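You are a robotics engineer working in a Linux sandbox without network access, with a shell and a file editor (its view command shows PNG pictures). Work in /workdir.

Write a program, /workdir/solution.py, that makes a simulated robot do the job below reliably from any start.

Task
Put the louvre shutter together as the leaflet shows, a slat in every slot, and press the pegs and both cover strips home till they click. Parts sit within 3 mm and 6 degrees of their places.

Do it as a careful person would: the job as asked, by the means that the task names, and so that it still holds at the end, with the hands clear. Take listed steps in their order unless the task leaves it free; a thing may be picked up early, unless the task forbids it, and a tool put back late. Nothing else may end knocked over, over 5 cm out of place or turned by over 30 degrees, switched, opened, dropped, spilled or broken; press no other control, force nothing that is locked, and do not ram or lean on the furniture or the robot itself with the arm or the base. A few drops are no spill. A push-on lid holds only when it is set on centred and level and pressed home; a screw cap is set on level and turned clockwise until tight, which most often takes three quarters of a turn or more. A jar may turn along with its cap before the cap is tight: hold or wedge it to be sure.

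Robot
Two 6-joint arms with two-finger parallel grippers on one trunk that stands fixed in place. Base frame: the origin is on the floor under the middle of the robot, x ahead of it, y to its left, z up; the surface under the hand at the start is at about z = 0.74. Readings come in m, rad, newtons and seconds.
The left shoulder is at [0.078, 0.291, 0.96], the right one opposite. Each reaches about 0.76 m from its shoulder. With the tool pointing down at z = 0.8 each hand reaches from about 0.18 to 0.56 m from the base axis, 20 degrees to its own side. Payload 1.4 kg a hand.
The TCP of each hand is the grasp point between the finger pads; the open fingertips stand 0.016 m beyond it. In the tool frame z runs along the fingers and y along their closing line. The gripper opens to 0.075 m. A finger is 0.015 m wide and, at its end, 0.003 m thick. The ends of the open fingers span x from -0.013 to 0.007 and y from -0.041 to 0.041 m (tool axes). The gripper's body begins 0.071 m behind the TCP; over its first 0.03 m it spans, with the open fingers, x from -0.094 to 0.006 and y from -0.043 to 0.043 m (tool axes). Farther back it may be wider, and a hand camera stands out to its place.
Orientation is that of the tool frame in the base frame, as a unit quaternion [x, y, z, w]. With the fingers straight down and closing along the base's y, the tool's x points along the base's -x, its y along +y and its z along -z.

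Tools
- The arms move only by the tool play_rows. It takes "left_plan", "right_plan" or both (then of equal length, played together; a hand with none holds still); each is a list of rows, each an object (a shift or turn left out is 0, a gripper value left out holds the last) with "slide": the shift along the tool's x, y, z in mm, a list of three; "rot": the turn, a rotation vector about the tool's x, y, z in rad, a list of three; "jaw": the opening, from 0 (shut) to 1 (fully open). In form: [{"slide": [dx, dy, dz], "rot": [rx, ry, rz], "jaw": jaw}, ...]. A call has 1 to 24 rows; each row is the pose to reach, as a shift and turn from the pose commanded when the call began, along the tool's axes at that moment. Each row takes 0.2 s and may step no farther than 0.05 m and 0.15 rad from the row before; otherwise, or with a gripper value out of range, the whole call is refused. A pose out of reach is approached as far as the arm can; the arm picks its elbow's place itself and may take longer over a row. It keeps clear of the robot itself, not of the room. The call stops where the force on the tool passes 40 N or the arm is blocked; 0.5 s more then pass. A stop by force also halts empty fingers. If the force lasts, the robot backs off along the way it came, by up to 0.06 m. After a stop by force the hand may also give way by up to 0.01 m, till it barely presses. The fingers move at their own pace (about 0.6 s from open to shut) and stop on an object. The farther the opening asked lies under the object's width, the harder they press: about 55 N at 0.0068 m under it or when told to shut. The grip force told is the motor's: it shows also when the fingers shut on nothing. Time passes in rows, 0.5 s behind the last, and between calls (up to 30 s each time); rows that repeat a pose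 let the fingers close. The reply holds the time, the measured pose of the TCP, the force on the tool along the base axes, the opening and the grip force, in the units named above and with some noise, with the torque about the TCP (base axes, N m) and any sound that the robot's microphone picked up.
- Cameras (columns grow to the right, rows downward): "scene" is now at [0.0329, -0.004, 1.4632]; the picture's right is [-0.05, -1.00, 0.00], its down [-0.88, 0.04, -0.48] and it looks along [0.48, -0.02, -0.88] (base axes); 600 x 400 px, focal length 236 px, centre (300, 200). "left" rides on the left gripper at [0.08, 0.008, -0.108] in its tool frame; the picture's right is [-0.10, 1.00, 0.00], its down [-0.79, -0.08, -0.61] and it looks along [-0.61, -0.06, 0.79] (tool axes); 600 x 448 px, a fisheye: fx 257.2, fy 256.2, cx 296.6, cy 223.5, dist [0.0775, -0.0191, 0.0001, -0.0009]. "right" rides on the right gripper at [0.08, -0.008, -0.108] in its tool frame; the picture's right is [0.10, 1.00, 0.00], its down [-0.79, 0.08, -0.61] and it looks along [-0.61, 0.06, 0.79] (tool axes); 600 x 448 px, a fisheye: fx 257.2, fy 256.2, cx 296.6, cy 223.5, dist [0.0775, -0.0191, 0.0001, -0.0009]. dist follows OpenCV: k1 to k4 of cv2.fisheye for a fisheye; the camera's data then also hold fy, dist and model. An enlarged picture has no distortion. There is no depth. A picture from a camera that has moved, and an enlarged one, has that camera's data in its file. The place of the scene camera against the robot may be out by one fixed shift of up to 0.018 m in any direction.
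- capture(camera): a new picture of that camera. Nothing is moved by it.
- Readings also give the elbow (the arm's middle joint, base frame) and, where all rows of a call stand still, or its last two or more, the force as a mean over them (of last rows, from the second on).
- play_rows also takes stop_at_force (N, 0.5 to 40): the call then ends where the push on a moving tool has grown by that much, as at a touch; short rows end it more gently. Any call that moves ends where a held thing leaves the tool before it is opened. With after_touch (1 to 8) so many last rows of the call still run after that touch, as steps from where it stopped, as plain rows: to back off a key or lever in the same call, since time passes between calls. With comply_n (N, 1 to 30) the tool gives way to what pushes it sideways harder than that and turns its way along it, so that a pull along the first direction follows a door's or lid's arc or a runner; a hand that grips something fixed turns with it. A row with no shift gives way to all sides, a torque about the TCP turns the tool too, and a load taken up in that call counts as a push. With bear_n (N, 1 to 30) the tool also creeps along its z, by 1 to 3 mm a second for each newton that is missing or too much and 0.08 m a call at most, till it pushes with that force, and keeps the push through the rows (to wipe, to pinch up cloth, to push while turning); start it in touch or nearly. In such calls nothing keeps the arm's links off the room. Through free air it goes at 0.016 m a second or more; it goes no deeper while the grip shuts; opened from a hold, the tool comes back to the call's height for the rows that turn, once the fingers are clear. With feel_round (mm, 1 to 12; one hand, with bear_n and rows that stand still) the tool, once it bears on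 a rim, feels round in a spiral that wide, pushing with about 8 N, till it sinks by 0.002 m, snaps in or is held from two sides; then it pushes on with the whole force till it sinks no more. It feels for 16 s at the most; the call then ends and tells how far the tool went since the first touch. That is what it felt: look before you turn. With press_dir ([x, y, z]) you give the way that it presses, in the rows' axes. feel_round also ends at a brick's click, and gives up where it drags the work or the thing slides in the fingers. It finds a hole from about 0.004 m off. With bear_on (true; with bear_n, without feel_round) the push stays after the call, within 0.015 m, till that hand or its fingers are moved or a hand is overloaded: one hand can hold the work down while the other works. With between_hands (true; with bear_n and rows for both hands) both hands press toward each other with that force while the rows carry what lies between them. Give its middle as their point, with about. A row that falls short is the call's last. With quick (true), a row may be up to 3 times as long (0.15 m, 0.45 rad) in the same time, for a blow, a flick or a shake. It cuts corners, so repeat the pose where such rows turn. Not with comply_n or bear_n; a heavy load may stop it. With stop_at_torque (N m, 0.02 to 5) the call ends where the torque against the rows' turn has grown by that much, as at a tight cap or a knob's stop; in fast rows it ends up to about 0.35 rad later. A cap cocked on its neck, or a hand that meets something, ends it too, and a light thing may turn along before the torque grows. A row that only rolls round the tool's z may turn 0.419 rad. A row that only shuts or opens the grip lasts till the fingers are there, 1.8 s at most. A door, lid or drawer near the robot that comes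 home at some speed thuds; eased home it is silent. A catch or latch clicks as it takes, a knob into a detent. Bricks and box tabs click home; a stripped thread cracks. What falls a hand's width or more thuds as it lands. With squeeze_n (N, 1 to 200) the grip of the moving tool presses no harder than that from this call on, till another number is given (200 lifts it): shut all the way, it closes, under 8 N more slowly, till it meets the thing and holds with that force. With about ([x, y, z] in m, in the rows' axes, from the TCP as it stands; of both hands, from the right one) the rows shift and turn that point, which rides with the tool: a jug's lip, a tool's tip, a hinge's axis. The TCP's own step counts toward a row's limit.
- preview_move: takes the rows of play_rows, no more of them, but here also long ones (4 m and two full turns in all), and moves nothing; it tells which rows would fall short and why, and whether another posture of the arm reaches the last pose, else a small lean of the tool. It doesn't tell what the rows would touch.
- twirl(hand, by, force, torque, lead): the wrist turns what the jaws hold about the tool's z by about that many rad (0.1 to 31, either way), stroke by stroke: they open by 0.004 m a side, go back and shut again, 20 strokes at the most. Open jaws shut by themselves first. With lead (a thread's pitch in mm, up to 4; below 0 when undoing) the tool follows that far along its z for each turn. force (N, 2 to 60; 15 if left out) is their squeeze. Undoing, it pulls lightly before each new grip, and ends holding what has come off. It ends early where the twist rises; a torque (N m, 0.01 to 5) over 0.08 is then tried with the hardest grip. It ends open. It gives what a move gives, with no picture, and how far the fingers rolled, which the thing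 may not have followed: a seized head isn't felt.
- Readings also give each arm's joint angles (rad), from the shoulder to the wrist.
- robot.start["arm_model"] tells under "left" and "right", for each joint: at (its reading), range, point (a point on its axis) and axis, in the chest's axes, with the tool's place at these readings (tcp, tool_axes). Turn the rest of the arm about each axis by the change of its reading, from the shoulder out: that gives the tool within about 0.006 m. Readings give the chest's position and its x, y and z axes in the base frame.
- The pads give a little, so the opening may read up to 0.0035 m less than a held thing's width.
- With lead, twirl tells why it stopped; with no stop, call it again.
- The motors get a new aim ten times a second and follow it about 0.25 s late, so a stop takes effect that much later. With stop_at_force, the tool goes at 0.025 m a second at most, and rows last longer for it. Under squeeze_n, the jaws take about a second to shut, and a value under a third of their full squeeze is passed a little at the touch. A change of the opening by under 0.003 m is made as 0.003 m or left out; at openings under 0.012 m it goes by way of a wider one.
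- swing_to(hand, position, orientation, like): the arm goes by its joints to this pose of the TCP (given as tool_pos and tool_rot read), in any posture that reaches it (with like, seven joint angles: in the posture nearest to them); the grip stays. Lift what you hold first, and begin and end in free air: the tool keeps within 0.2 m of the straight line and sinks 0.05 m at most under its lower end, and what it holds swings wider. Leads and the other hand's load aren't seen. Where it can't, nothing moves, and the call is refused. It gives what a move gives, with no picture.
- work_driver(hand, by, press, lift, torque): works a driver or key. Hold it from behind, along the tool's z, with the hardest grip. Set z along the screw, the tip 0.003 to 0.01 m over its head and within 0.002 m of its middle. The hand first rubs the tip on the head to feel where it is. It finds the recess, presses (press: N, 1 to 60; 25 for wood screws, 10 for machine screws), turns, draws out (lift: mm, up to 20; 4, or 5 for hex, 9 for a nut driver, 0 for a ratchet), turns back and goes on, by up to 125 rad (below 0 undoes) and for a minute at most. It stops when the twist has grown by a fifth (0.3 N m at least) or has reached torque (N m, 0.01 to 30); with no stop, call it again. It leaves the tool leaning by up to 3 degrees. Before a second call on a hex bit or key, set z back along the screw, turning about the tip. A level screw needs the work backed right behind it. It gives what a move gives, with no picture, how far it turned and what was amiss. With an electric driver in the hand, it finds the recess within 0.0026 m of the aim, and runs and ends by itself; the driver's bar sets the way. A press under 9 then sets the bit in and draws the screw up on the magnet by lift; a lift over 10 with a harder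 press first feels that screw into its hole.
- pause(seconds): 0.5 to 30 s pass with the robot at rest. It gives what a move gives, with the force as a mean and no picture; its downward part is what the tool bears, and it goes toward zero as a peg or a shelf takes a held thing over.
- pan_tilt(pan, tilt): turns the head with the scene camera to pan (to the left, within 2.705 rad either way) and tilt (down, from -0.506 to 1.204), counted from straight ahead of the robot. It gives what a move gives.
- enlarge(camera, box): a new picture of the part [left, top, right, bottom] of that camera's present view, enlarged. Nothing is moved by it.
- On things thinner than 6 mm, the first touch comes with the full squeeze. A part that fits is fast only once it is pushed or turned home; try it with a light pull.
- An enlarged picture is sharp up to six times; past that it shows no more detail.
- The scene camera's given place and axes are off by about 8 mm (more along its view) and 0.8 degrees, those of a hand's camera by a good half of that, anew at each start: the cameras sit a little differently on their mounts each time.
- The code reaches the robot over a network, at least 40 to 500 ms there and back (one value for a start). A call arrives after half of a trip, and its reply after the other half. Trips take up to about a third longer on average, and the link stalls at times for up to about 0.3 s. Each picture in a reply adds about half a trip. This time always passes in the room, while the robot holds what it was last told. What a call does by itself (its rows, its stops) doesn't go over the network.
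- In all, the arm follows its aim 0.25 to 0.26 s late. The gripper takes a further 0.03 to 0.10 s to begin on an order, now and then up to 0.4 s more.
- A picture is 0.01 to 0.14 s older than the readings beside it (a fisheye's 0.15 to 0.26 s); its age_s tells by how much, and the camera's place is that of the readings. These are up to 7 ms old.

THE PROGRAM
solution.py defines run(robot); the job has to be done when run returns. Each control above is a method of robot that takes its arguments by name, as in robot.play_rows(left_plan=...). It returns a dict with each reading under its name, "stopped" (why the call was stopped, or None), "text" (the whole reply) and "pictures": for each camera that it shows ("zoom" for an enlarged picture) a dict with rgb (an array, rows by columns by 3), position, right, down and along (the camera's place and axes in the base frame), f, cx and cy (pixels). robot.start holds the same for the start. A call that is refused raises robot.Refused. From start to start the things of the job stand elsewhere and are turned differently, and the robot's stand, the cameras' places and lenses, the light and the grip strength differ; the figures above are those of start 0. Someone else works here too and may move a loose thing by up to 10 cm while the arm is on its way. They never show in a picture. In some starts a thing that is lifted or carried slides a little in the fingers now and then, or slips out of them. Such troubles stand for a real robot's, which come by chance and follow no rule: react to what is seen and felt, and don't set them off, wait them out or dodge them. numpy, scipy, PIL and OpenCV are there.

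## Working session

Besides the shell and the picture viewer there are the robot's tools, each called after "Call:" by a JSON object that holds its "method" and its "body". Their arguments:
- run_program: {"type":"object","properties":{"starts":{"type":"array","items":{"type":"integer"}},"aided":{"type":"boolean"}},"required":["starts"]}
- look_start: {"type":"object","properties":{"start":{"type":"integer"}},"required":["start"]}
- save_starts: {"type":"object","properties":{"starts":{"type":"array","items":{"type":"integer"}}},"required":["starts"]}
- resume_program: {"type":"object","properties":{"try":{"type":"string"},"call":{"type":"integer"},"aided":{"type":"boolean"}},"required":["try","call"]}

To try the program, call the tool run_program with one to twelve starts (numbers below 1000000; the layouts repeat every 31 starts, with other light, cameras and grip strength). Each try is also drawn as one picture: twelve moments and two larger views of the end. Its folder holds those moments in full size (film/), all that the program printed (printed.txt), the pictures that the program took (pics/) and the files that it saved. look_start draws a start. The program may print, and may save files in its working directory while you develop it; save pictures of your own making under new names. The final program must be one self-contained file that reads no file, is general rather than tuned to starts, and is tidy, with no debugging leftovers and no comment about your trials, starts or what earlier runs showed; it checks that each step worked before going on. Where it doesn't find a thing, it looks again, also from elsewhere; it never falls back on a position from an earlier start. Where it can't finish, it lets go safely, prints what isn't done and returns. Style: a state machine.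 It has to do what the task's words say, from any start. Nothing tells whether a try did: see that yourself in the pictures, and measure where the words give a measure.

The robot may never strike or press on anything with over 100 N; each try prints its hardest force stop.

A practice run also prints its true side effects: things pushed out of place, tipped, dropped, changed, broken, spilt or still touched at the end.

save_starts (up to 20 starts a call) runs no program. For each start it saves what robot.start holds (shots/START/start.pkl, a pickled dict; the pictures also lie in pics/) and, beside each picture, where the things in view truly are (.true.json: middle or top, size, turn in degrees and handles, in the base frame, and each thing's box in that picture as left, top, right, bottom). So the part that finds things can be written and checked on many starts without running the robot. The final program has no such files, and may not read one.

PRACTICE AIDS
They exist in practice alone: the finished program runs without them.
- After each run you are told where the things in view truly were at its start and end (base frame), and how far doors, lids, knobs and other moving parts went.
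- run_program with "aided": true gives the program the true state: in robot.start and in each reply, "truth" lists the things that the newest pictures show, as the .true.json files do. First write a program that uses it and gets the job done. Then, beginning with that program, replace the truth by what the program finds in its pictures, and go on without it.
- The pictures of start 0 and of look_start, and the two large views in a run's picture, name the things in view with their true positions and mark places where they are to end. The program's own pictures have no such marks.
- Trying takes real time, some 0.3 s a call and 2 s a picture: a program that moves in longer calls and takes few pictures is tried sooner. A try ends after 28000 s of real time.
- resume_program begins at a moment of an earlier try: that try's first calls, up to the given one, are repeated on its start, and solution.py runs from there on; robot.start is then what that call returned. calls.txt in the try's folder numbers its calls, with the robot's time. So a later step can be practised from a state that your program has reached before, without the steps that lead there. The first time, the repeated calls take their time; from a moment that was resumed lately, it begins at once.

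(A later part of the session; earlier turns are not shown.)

```bash
cd /workdir; cat src/f_cell.py
```

```text
# ---------------------------------------------------------------- the robot and what it sees

PALE = {'stile', 'rail', 'slat', 'strip'}
FRAME_BOX = shift(y=-STILE_Y - 15 * MM), np.array([160, 118, 16]) * MM
ANYHOW = np.array([3, 3, 6, 120, 120, 80]) * MM  # the doubt about something that does not lie flat
Guess = collections.namedtuple('Guess', 'parent T sigma')


class Part(Body):
    """A part of the kit or a stand; `seat` is its place in the shutter once it has been put there.

    A small part is `astray` when it was found off its stand, and is then taken with other grasps.
    `last` is the place where it was last known for sure.
    """

    def __init__(self, belief, name, shape, *ways):
        super().__init__(belief, np.eye(4), np.zeros(6), None, shape, name)
        self.ways, self.found, self.astray = ways, False, False
        self.seat = self.origin = self.last = None
        self.weight, self.bulky, self.failures = 8 * shape.half.prod() * 5000, shape.half.min() > 10 * MM, []

    @property
    def grasps(self):
        return self.ways[self.astray]

    def mistrust(self, hand):
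        """A cost for each grasp, by how like it is to those of moves that have failed."""
        return sum(1.5 * np.exp(-apart(self.grasps.held, move.grasp.held) / 0.04) for move in self.failures
                   if move.hand is hand)

    def known(self):
        return self.found and self.bearer().found

    def bearer(self):
        """The part on the bench or in a hand that this one rides on, or else itself."""
        return self.parent.bearer() if isinstance(self.parent, Part) else self

    def place(self, parent, T, sigma):
        """Sets its pose in the room, and lets it ride on a parent from now on."""
        self.put(parent, T if parent is None else inv(parent.world()) @ T, sigma)

    def shoved(self, sigma):
        """Allows for its having moved along and about the room's axes."""
        self.doubt(sigma, pose(self.world()[:3, :3].T))

    def suppose(self, guess):
        self.place(guess.parent, guess.T, np.zeros(6))
        self.shoved(guess.sigma)

    def stray(self):
        """Notes that it merely rests where it is believed to be."""
        self.suppose(Guess(None, self.world(), ANYHOW / 3))
        self.astray = True


class Seat:
    """A place in the shutter: a pose on a host stile, the way in, and how far the part goes along it."""

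    def __init__(self, name, host, local, way, depth, mouths=()):
        self.name, self.host, self.local, self.way, self.depth = name, host, local, np.array(way), depth * MM
        self.mouths, self.part, self.turn = np.array(mouths), None, np.eye(4)
        self.done, self.snaps, self.presses, self.mends = False, 0, 0, 0

    def fill(self, part):
        self.part, part.seat = part, self

    def vacate(self):
        self.part.seat = self.part = None
        self.turn, self.done, self.snaps, self.presses, self.mends = np.eye(4), False, 0, 0, 0

    def direction(self):
        return self.host.world()[:3, :3] @ self.way

    def outside(self, distance):
        """The shift, in the seat's own axes, of a part that still has that far to go."""
        return shift(*-distance * self.way @ self.local[:3, :3])


class Kit:
    """The parts, the stands that they come in, and the seats in the order of the leaflet.

    `drawn` tells how far the slat rack has been drawn toward the robot.
    """
    IN_HOLDER, IN_RACK, ON_TRESTLE = np.array([(0.4, 0.4, 0.3, 15, 15, 0), (1.5, 0.5, 0.2, 20, 2, 8),
                                               (1.5, 1.5, 1, 2, 2, 10)]) * MM
    PLAY = {'rail': np.array([0.4, 0.5, 0, 0, 0, 7]) * MM, 'stile': np.array([0, 1, 0, 0, 0, 6]) * MM}

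    def __init__(self, belief):
        def bar(name, shape, places, symmetric=False):
            return Part(belief, name, shape, bar_grasps(shape, places, symmetric))

        def small(count, name, shape, grasps):
            ways = grasps(shape), grasps(shape, astray=True)
            return [Part(belief, name, shape, *ways) for _ in range(count)]

        self.stiles = [bar('stile', stile_shape(side), (0, -30, 30, -60, 60, -90, 90, -120, 120)) for side in (1, -1)]
        self.rails = [bar('rail', rail_shape(), (0, -20, 20, -40, 40), symmetric=True) for _ in range(2)]
        self.pegs = small(4, 'peg', peg_shape(), peg_grasps)
        self.slats = small(9, 'slat', slat_shape(), slat_grasps)
        self.strips = small(2, 'strip', strip_shape(), strip_grasps)
        self.holder = bar('peg holder', stand_shape((68, 20, 11), solid=True), (0,))
        self.rack = Part(belief, 'slat rack', stand_shape((52, 160, 12)))
        self.trestle = Part(belief, 'strip rack', stand_shape((56, 46, 8)))
        self.stocks = {'peg': self.stock(self.holder, self.pegs, (32, 0, 0), 14.5, self.IN_HOLDER),
                       'slat': self.stock(self.rack, self.slats, (0, 33, 0), 16, self.IN_RACK),
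                       'strip': self.stock(self.trestle, self.strips, (0, 57, 0), 13, self.ON_TRESTLE)}
        self.bars, self.drawn = self.stiles + self.rails, 0.0
        self.pieces = self.bars + self.pegs + self.slats + self.strips
        self.parts = self.pieces + [self.holder, self.rack, self.trestle]
        first, second = self.stiles
        across, slant = turn(z=np.pi / 2), turn(y=SLOT_SLANT)
        self.seats = [Seat('stile', first, np.eye(4), -EZ, 0)]
        ends = (RAIL_X, -RAIL_X)
        self.seats += [Seat('rail', first, shift(x, -STILE_Y) @ across, EY, 26, [(x, 0, 0)]) for x in ends]
        self.seats += [Seat('stile', first, shift(y=-2 * STILE_Y), EY, 26, [(x, -2 * STILE_Y, 0) for x in ends])]
        self.seats += [Seat('peg', stile, shift(x, side * (PEG_Y - STILE_Y), 8 * MM), -EZ, 28.5)
                       for x in ends for stile, side in ((first, 1), (second, -1))]
        self.seats += [Seat('slat', first, shift(x, -STILE_Y, 16 * MM) @ slant @ shift(z=-19.33 * MM) @ across,
                            -slant[:3, 2], 38) for x in SLOT_X]
        self.seats += [Seat('strip', stile, shift(0, side * (PIN_Y - STILE_Y), 21 * MM), -EZ, 10)
                       for stile, side in ((first, 1), (second, -1))]
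        self.frame_seats, self.peg_seats, self.slat_seats = self.seats[:4], self.seats[4:8], self.seats[8:17]

    @staticmethod
    def stock(stand, parts, pitch, height, sigma):
        """Sets parts in a row on their stand, with pitch and height in mm; gives the stand and the places."""
        for k, part in enumerate(parts):
            place = np.array(pitch) * (k - (len(parts) - 1) / 2) + height * EZ
            part.put(stand, shift(*place * MM), sigma)
            part.found = True
        return stand, [part.T for part in parts]

    def missing(self):
        return [part for part in self.pieces if not part.known()]

    def carried_by(self, parent):
        return [part for part in self.parts if part.parent is parent]

    def lose(self, part):
        """Notes that a part has to be searched for; the frame's bars are only ever lost together."""
        if part.seat and part not in self.bars:
            part.seat.vacate()
        if part.parent or not part.astray:
            part.last = part.world()[:3, 3]
        if not part.seat:
            part.place(None, part.world(), on_plane(4 * MM, 0.03))
            part.found = False

    def recover(self, part, seat):
        """Notes that a small part has turned up: in a seat that was free, on its stand, or astray."""
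        part.found, part.astray = True, part.parent is None
        if part.parent is seat.host and self.to_go(seat, part) < seat.depth - 5 * MM:
            seat.fill(part)
            self.settle(seat, self.to_go(seat, part))
        elif part.parent is seat.host:
            part.stray()

    def settle(self, seat, proud):
        """Believes a part in its seat, about that far out."""
        if seat.part.astray:
            seat.part.astray, seat.turn = False, np.eye(4)
        sigma = np.abs(seat.outside(2 * MM + max(proud, 0) / 2)[:3, 3]) + 0.6 * MM
        T = self.seat_pose(seat) @ seat.outside(max(proud, 0)) @ seat.turn
        seat.part.place(seat.host, T, np.r_[sigma, 0.005, 0.005, 0.012])

    def shove(self, share=1.0):
        """Allows for a push having moved the frame, set it askew, or opened joints that have no pegs yet."""
        first, second = self.stiles
        first.doubt(share * SHOVED)
        riders = [part for part in self.carried_by(first) if part.name not in ('peg', 'strip')]
        for part in riders:
            if part.name in self.PLAY and not all(seat.snaps for seat in self.peg_seats):
                part.doubt(share * self.PLAY[part.name])
        if second in riders:
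            moves = {part: (PEG_Y, 0, 0, 0, 0, 1) for part in riders} | {second: (2 * PEG_Y, 0, 0, 0, 0, 0)}
            first.belief.loosen({part: 0.012 * share * np.array(move) for part, move in moves.items()})

    def racking(self):
        """How far the second stile is shifted along the first."""
        return twist(self.stiles[0].world(), self.stiles[1].world())[0]

    def planned(self, seat):
        """A seat's pose on the first stile, in a true frame."""
        return seat.local if seat.host is self.stiles[0] else self.seats[3].local @ seat.local

    def seat_pose(self, seat, square=True):
        """Where a part belongs, given the frame as it truly lies; the second stile may follow askew rails."""
        T = seat.host.world() @ seat.local
        if seat is self.frame_seats[3] and not square:
            tips = [apply(inv(T) @ rail.world(), [(s * 86 * MM, 0, 0) for s in (-1, 1)]) for rail in self.rails]
            return T @ shift(np.mean([ends[ends[:, 1].argmin(), 0] for ends in tips]))
        if seat in self.slat_seats:
            other = self.stiles[1].world() @ shift(y=2 * STILE_Y) @ seat.local
            return pose(rot((0, 0, self.racking() / (2 * STILE_Y))) @ T[:3, :3], (T + other)[:3, 3] / 2)
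        return T

    def to_go(self, seat, part):
        """How far the hindmost end of a part still has to go into a seat."""
        span = {'stile': RAIL_X, 'slat': 60 * MM, 'strip': PIN_X}.get(part.name, 0)
        ends = apply(part.world(), [(s * span, 0, 0) for s in (-1, 1)])
        return ((self.seat_pose(seat)[:3, 3] - ends) @ seat.direction()).max()

    def skew(self, seat, part):
        """How far a bar in a seat is turned on the bench from where it belongs."""
        return abs(twist(self.seat_pose(seat) @ seat.turn, part.world())[5])

    def suiting(self, seat):
        if seat.name == 'stile':
            return [self.stiles[seat is not self.seats[0]]]
        return [part for part in self.parts if part.name == seat.name]

    def layout(self, *without):
        return {part: part.world() for part in self.parts if part.known() and part not in without}


class Cell:
    """The link to the robot, with the belief about its arms, its cameras and the parts."""

    def __init__(self, robot):
        self.robot, self.belief, self.snaps, self.arms_apart = robot, Belief(), 0, 38 * MM
        self.left, self.right = self.hands = [Hand(self, name) for name in SIDE]
        self.kit = Kit(self.belief)
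        self.group = Body(self.belief, np.eye(4), np.zeros(6), None, Shape(np.zeros(3)))
        self.head = self.overview = None

    def other(self, hand):
        return self.left if hand is self.right else self.right

    def call(self, control, **arguments):
        reply = getattr(self.robot, control)(**arguments)
        self.snaps += len(re.findall('snap|click', str(reply.get('heard'))))
        if 'meet the other arm' in reply['text']:
            self.arms_apart = min(self.arms_apart + 12 * MM, 65 * MM)
        return reply

    def picture(self, camera, box=None):
        if box is None:
            return self.robot.capture(camera=camera)['pictures'][camera]
        return self.robot.enlarge(camera=camera, box=[int(v) for v in box])['pictures']['zoom']

    def hand_view(self, hand, points=None):
        """The whole picture of a hand's camera, or one enlarged round some points."""
        box = None
        if points is not None:
            pixels = hand.view.project(points)
            span = np.clip(np.ptp(pixels, axis=0).max(), 120, 320)
            low = np.clip((pixels.min(0) + pixels.max(0) - span) / 2, 0, hand.view.size - span)
            box = np.r_[low, low + span]
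        picture = self.picture(hand.name, box)
        q = inverse(hand.side, camera_pose(picture) @ inv(hand.mount))
        if np.abs(q - hand.motors).max() < 0.02:
            hand.sense(q)
        return View(picture, hand.camera)

    def scene_view(self, points=None):
        """The whole scene picture, or one enlarged round some points."""
        if points is None:
            picture = self.picture('scene')
            if self.head is None:
                mount = Body(self.belief, flat(*picture['position'], 0), np.array([0, 0, 17, 14, 14, 0]) * MM)
                self.head = Body(self.belief, inv(mount.T) @ camera_pose(picture), np.zeros(6), mount)
            self.overview = View(picture, self.head)
            return self.overview
        pixels, size = self.overview.project(points), self.overview.size
        span = size * np.clip((np.ptp(pixels, axis=0) / size).max(), 1 / 6, 1)
        low = np.clip((pixels.min(0) + pixels.max(0) - span) / 2, 0, size - span)
        return View(self.picture('scene', np.r_[low, low + span]), self.head)

    def frame_view(self):
        return self.scene_view(apply(self.kit.stiles[0].world() @ FRAME_BOX[0], block(FRAME_BOX[1])))

    def outline(self, view, body):
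        """A fit yet to be solved, which leaves out edges that are hidden or lie before wood of the same shade."""
        others = [(part.shape, T, -0.3 * MM, {'slat'} != {body.name, part.name} <= PALE)
                  for part, T in self.kit.layout(body).items()]
        for hand in () if view.past else self.hands:
            margin = 6 * MM if view.camera is not hand.camera else 0.2 * MM if body is hand.held else 0.7 * MM
            others += [(shape, T, margin, False) for shape, T in hand.solids()]
        return Fit(view, body, others)

    def fit(self, view, body):
        return self.outline(view, body).solve()

    def fit_wider(self, view, fit, add_doubt, gain=0.15, least=0.7):
        """Tries a poor fit again with more doubt, which is kept only if it explains the picture far better."""
        cov = self.belief.cov.copy()
        add_doubt()
        wider = self.fit(view, fit.body)
        SEEN.append(f'wider{fit.score:.2f}>{wider.score:.2f}')  #dbg
        if wider.score > max(fit.score + gain, least) and wider.count > fit.count / 2:
            return wider
        self.belief.cov = cov
        return fit

    def see(self, view, body, least=None, widely=True):
        """Looks for a part near where it is believed to be; tells whether it is there, or None if that is unclear."""
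        fit, least = self.fit(view, body), least or (0.45 if body.name == 'slat' else 0.55)
        if widely and fit.count >= 30 and fit.score < 0.6 and body.bearer().parent is None:
            fit = self.fit_wider(view, fit, lambda: body.bearer().shoved(SHOVED))
        SEEN.append(f'{body.name}:{fit.score:.2f}/{fit.count}/{norm(fit.offset[:3]) * 1e3:.1f}')  #dbg
        if fit.score >= least:
            fit.accept()
        return fit.score >= least or (None if fit.count < 30 or fit.score > 0.3 else False)

    def fit_together(self, view, bars):
        """Fits some bars as one rigid body that rides on the first of them."""
        self.group.parent = bars[0]
        self.group.shape.edges = np.vstack([moved_edges(inv(bars[0].world()) @ bar.world(),
                                                        self.outline(view, bar).edges) for bar in bars])
        return Fit(view, self.group, []).solve()

    def find_frame(self, view):
        """Fits the frame's bars all at once, allowing for a hard shove; tells whether it has had one."""
        first = self.kit.stiles[0]
        fit = self.fit_together(view, [bar for bar in self.kit.bars if bar.bearer() is first])
        wider = self.fit_wider(view, fit, lambda: first.shoved(4 * SHOVED), 0.08, 0.55)
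        if wider is not fit:
            print('   FRAME FOUND', mm(wider.offset), fit.score, wider.score)  #dbg
            wider.accept()
        return wider is not fit

    def see_all(self, view, parts):
        """Looks for some parts; if a bar of the frame is not seen, the whole frame may have moved."""
        seen = {part: self.see(view, part) for part in parts}
        if any(seen[part] is False and part.seat and part.bulky for part in parts) and self.find_frame(view):
            seen = {part: self.see(view, part) for part in parts}
        return seen

    def find_fingers(self, hand):
        """Finds how the hand's camera sits, from the outline of the open fingers."""
        jaws = Body(self.belief, np.eye(4), np.zeros(6), hand.arm, open_jaws_shape())
        fit = Fit(self.hand_view(hand, apply(hand.tool(), 1.15 * jaws.shape.edges[:, 0])), jaws, []).solve()
        if fit.score > 0.4:
            fit.accept()
        return fit.score > 0.4
```

```bash
cd /workdir; cat src/g_survey.py
```

```text
# ---------------------------------------------------------------- the survey

BAR_Z = TABLE + 16 * MM
ROUGH = on_plane(4 * MM, 0.03)
FLAT = on_plane(3 * MM, 0.08)
LIES = {'slat': [turn(x=roll) for roll in (np.pi / 2, 0.9, -0.9, 0)],
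        'strip': [turn(x=roll) for roll in (0, 0.65, -0.65)],
        'peg': [turn(y=pitch * np.pi / 2) for pitch in (1, -1, 0.7, -0.7, 0)]}
# A part's colour against that of the bench: the least and the most green, and the least red for that green.
SHADES = {'slat': (1.05, 3.0, 1.0), 'strip': (0.9, 1.7, 1.25), 'peg': (0.2, 0.9, 1.25)}


class Survey:
    """Confirms the parts that are known and searches for the others, with the scene camera or with a hand's.

    What a hand's camera finds lying about, the pictures of a survey with the scene camera have to witness.
    """

    def __init__(self, cell, hand=None, witness=None):
        self.cell, self.kit, self.hand = cell, cell.kit, hand
        if hand:
            self.views = self.tiles = [cell.hand_view(hand)]
            cell.see_all(self.views[0], [part for part in self.kit.layout() if part.shape.pieces])
        else:
            overview = cell.scene_view()
            self.tiles = [cell.scene_view([(x, y, BAR_Z) for x in (0.2, 0.86) for y in span])
                          for span in ((-0.1, 0.52), (-0.64, -0.02))]
            self.views = self.tiles + [overview]
            self.confirm()
            self.find_stiles()
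            self.confirm_joints()
        self.green = bench_colour(self.views)
        self.find_stiles()
        self.find_rails()
        self.find_holder()
        self.find_row(self.kit.rack, (0, 1, 0))
        self.find_row(self.kit.trestle, LIGHT_ON_DARK)
        for part in self.kit.missing():
            if not part.bulky and not part.found:
                self.find_fallen(part, witness)
        for view in self.views:
            view.past = True

    def bench(self):
        return Bench(self.views, [apply(T, block(part.shape.half)) for part, T in self.kit.layout().items()])

    def view_of(self, T):
        """The picture that has a pose farthest from its rim."""
        return min(self.tiles, key=lambda view: np.abs(view.project(T[:3, 3]) / view.size - 0.5).max())

    def close_view(self, part):
        points = apply(part.world(), block(part.shape.half + 15 * MM))
        return self.views[0] if self.hand else self.cell.scene_view(points)

    def see(self, part, least=0.5):
        """Looks for a part, or for a stand by the parts in it."""
        if part.shape.pieces:
            return self.cell.see(self.view_of(part.world()), part, least)
        parts = self.kit.carried_by(part)
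        if parts and np.mean([self.cell.fit(self.view_of(p.world()), p).score for p in parts[::3] + parts[-1:]]) < least - 0.05:
            return False
        for p in parts:
            self.cell.see(self.view_of(p.world()), p, least - 0.1)
        return True

    def confirm(self):
        """What has gone astray is searched for afresh; the frame counts as seen if most of its bars are."""
        for part in self.kit.carried_by(None):
            if part.found and part.seat:
                view = self.cell.frame_view()
                self.kit.shove()
                self.cell.find_frame(view)
                seen = [self.cell.see(view, bar, widely=bar is part) for bar in self.kit.bars if bar.bearer() is part]
                part.found = seen[0] or seen.count(True) > seen.count(False)
            elif part.found:
                part.shoved(on_plane(2 * MM, 0.01))
                part.found = not part.astray and self.see(part)

    def confirm_joints(self):
        """Till the pegs are in, a bar that is not where it was put may have slipped in its joint or out of it."""
        kit, first = self.kit, self.kit.stiles[0]
        joints = [seat for seat in reversed(kit.frame_seats[1:]) if seat.part and seat.part.parent is first]
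        if not joints or not first.found or any(seat.part for seat in kit.peg_seats):
            return
        view, free = self.cell.frame_view(), not any(hand.held for hand in self.cell.hands)
        for seat in joints:
            bar, believed = seat.part, Guess(first, seat.part.world(), SHOVED)
            if not self.cell.see(view, bar, widely=False):
                bar.found = False
                merit, guess = max(((self.merit(bar, guess, view), guess) for guess in self.in_seat(seat)),
                                   key=lambda pair: pair[0])
                bar.found = True
                bar.suppose(guess if merit > 0.55 else believed)
                self.cell.see(view, bar, widely=False)
                if free:
                    seat.done, seat.mends = False, 0
                if free and merit <= 0.55 and (bar in kit.stiles or not kit.frame_seats[-1].part):
                    seat.vacate()
                    kit.lose(bar)

    def rectangles(self, z, colour, half, count, **more):
        """Poses of likely tops of things at height z that are not part of a bar that is known."""
        known = [(T, part.shape.half) for part, T in self.kit.layout().items() if part in self.kit.bars]
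        found = find_bars(top_view(self.views, z), colour, 2 * half[0], 2 * half[1], count, **more)
        return [flat(x, y, z, yaw) for _, x, y, yaw in found
                if all(box_distance(np.array([x, y, BAR_Z]), *box) > 0 for box in known)]

    def best_of(self, part, poses, least):
        """Puts a part at the pose that fits the picture best."""
        fits = []
        for T in poses:
            part.place(None, T, ROUGH)
            fits.append((self.cell.fit(self.view_of(part.world()), part).score, T))
            if fits[-1][0] > 0.85:
                break
        score, T = max(fits, key=lambda fit: fit[0], default=(0, part.world()))
        part.place(None, T, ROUGH)
        part.found = score > least and self.see(part, least)
        return part.found

    def end_notch(self, view, T, side):
        """How much more the top is marked at the last slot's notch than at the other end."""
        patch = np.array([(x, -side * y, 16) for x in np.linspace(-3, 3, 5) for y in (12, 14, 16)]) * MM
        marks = []
        for x in (SLOT_X[-1], -SLOT_X[-1]):
            notch, face = (sample(view.rgb[..., 1], view.project(apply(T, patch + (x, side * y, 0)))[None])
                           for y in (0, 20 * MM))
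            marks.append(np.abs(notch / np.median(face) - 1).mean())
        return marks[0] - marks[1]

    def find_stiles(self):
        """The first stile that is found corrects the camera, so the search for the second begins anew."""
        missing = [stile for stile in self.kit.stiles if not stile.found]
        tops = self.rectangles(BAR_Z + 16 * MM, LIGHT_ON_DARK, missing[0].shape.half, 5) if missing else ()
        if any(self.is_stile(T @ shift(z=-16 * MM), missing) for T in tops):
            self.find_stiles()

    def is_stile(self, T, missing):
        """The two stiles are mirror images; they differ in the end at which the last slot comes out."""
        probe, fits = missing[0], []
        for flip in (np.eye(4), HALF_TURN):
            probe.place(None, T @ flip, ROUGH)
            fits.append((self.cell.fit(self.view_of(T), probe).score, probe.world()))
        T = max(fits, key=lambda fit: fit[0])[1]
        if not self.best_of(probe, [T @ shift(x * MM) for x in (0, 12, -12, 24, -24)], 0.55):
            return False
        view = self.close_view(probe)
        self.cell.see(view, probe)
        probe.found = self.end_notch(view, probe.world(), 1 if probe is self.kit.stiles[0] else -1) > 0
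        return probe.found or (len(missing) > 1 and self.best_of(missing[1], [probe.world() @ HALF_TURN], 0.55))

    def find_rails(self):
        missing = [rail for rail in self.kit.rails if not rail.found]
        poses = self.rectangles(BAR_Z + 16 * MM, LIGHT_ON_DARK, (0.06, 0.018), 14) if missing else []
        for rail in missing:
            if self.best_of(rail, [T @ shift(z=-16 * MM) for T in poses], 0.6):
                poses = [T for T in poses if norm((T - rail.world())[:2, 3]) > 30 * MM]

    def find_holder(self):
        """The holder is told from other blocks by the pegs that stand in it."""
        holder, pegs = self.kit.holder, self.kit.carried_by(self.kit.holder)
        if holder.found:
            return
        poses = self.rectangles(TABLE + 22 * MM, holder.shape.colour, holder.shape.half, 12)
        for T, flip in itertools.product(poses, (np.eye(4), HALF_TURN)[:1 + (0 < len(pegs) < 4)]):
            holder.place(None, T @ shift(z=-11 * MM) @ flip, ROUGH)
            holder.found = True
            if self.cell.fit(self.view_of(holder.world()), holder).score > 0.45:
                view = self.close_view(holder)
                if self.cell.see(view, holder) and self.standing(view, pegs):
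                    return
            holder.found = False

    def standing(self, view, pegs):
        return not pegs or np.mean([self.cell.fit(view, peg).score for peg in pegs]) > 0.4

    def find_row(self, stand, colour):
        """Finds a rack by the parts that lie side by side in it."""
        parts = self.kit.carried_by(stand)
        if stand.found or not parts:
            return
        offsets, half = np.array([part.T[1, 3] for part in parts]), parts[0].shape.half
        top = parts[0].T[2, 3] + half[2]
        for side in (1, -1):
            for T in self.rectangles(TABLE + stand.shape.half[2] + top, colour, half, 3, row=side * offsets):
                stand.place(None, T @ shift(z=-top) @ turn(z=np.pi * (side < 0)), on_plane(2.5 * MM, 0.015))
                stand.found = True
                stand.found = self.see(stand)
                if stand.found:
                    return

    def in_seat(self, seat):
        """Guesses at a part that is some way into a seat."""
        sigma = on_plane(4 * MM, 0.04) if seat in self.kit.frame_seats else np.array([2.5, 2.5, 3.5, 20, 20, 20]) * MM
        return [Guess(seat.host, self.kit.seat_pose(seat) @ seat.outside(out) @ seat.turn, sigma)
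                for out in np.arange(0, seat.depth - 5 * MM, 8 * MM)]

    def on_stand(self, part):
        """Guesses at a part that stands at a free place of its stand."""
        stand, places = self.kit.stocks[part.name]
        return [Guess(stand, stand.world() @ T, np.array([2, 2, 2, 30, 30, 30]) * MM) for T in places
                if all(norm((T - other.T)[:3, 3]) > 14 * MM for other in self.kit.carried_by(stand) if other.found)]

    def lying(self, part):
        """Guesses at a part wherever the picture shows its like: flat on the bench, or anyhow on other things."""
        long, wide, thin = np.sort(part.shape.half)[::-1]
        guesses = []
        for height in np.array([0, 22, 44]) * MM:
            found = find_bars(top_view(self.views, TABLE + 2 * thin + height), part.shape.colour, 2 * long, 2 * wide,
                              6, least=0.1, within=(self.hand.tool()[:2, 3], 0.2))
            for (_, x, y, yaw), lie in itertools.product(found, LIES[part.name]):
                level = not height and part.name != 'strip' and np.abs(lie[2, :2]).max() > 0.999
                guesses.append(Guess(None, flat(x, y, TABLE + thin + height, yaw) @ lie, FLAT if level else ANYHOW))
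        return guesses

    def refined(self, part, guess):
        """A guess let drift to where it fits best, and one nearer the camera if it then cuts into something."""
        view = self.views[0]
        for _ in range(1 + 2 * (guess.sigma is ANYHOW)):
            part.suppose(guess)
            sight = unit(guess.T[:3, 3] - view.camera.world()[:3, 3]) * (guess.sigma is ANYHOW)
            self.cell.belief.loosen({part: np.r_[12 * MM * sight, 0, 0, 0]})
            guess = guess._replace(T=guess.T @ from_twist(self.cell.fit(view, part).offset))
        nearer = [shift(*-step * MM * sight) @ guess.T for step in range(0, 16, 2)]
        free = next((T for T in nearer if self.room(part, T) > -2 * MM), nearer[0])
        return [guess] + [guess._replace(T=free)] * (free is not nearer[0])

    def room(self, part, T):
        """How far a part at some pose is from the bench and from the parts that are known."""
        points = apply(T, part.shape.hull())
        return min(points[:, 2].min() - TABLE, *(box_distance(points, U, other.shape.half).min()
                                                 for other, U in self.kit.layout().items() if other.shape.pieces))

    def likelihood(self, fit):
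        """How likely a part lies loose where it was fitted: by its colour, its room and where it was last."""
        part, T = fit.body, fit.view.camera.world() @ fit.start @ from_twist(fit.offset)
        half, (darkest, lightest, red) = part.shape.half, SHADES[part.name]
        inside = apply(T, fit.edges[:, 0] * np.where(half < half.max(), 0.45, 0.9))
        r, g, _ = (sample(fit.view.rgb, fit.view.project(inside)[None])[0] / self.green).T
        coloured = np.mean((darkest < g) & (g < lightest) & (r > red * g))
        rests = np.interp(self.room(part, T) / MM, (-10, -3, 14, 28), (0.5, 1, 1, 0.5))
        near = np.exp(-(norm((T[:3, 3] - part.last)[:2]) / 0.15) ** 2)
        return min(0.2 + coloured, 1) * rests * (0.75 + 0.25 * near)

    def explained(self, fit):
        """How many edge points a fit explains that no known part does."""
        view = fit.view
        if view.known is None:
            known = [self.cell.outline(view, p).project(np.zeros(6))[:2] for p in self.kit.layout() if p.shape.pieces]
            view.known = [np.vstack(both) for both in zip(np.zeros((2, 0, 2)), *known)]
        pixels, normals, _ = fit.project(fit.offset)
        near = norm(pixels[:, None] - view.known[0]) < 2.2 * MM * view.focal[0] / norm(fit.start[:3, 3])
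        return fit.score * min(1.3 * (~(near & (normals @ view.known[1].T > 0.9)).any(1)).sum(), fit.count)

    def merit(self, part, guess, *views):
        """How well a guess suits some pictures, from 0 to 1; with a second one, it has to suit both as it is."""
        part.suppose(guess._replace(sigma=guess.sigma / len(views) ** 2))
        fits = [self.cell.fit(view, part) for view in views]
        merit = sum(map(self.explained, fits)) / (sum(fit.count for fit in fits) + 8)
        if guess.parent is None and fits[0].count:
            merit *= self.likelihood(fits[0]) - 0.05 * (guess.sigma is ANYHOW)
        return merit

    def find_fallen(self, part, witness):
        """Searches for a small part on its stand and in the next seat, and from close by also where it may lie."""
        seat = next(seat for seat in self.kit.seats if seat.name == part.name and not seat.part)
        guesses = self.on_stand(part) + self.in_seat(seat) * bool(seat.host.seat)
        guesses += self.lying(part) if self.hand else []
        guesses.sort(key=lambda guess: -self.merit(part, guess, self.view_of(guess.T)))
        guesses, rated = guesses[:12 if self.hand else 3], []
        for guess in sum(([guess] if guess.parent else self.refined(part, guess) for guess in guesses), []):
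            part.suppose(guess)
            views = [self.views[0], witness.view_of(guess.T)] if self.hand else [self.close_view(part)]
            rated.append((self.merit(part, guess, *views), guess, views))
        print('FALLEN', part.name, bool(self.hand), [(round(float(m), 2), getattr(g.parent, 'name', 0), mm(g.T[:3, 3]).round().tolist(), g.T[2, :3].round(1).tolist()) for m, g, _ in sorted(rated, key=lambda e: -e[0])[:6]])  #dbg
        merit, guess, views = max(rated, key=lambda entry: entry[0], default=(0, None, []))
        if merit > 0.6:
            part.suppose(guess._replace(sigma=guess.sigma / len(views)))
            if [self.cell.see(view, part, widely=False) for view in views][0]:
                return self.kit.recover(part, seat)
        part.place(None, shift(*part.last), ROUGH)
```

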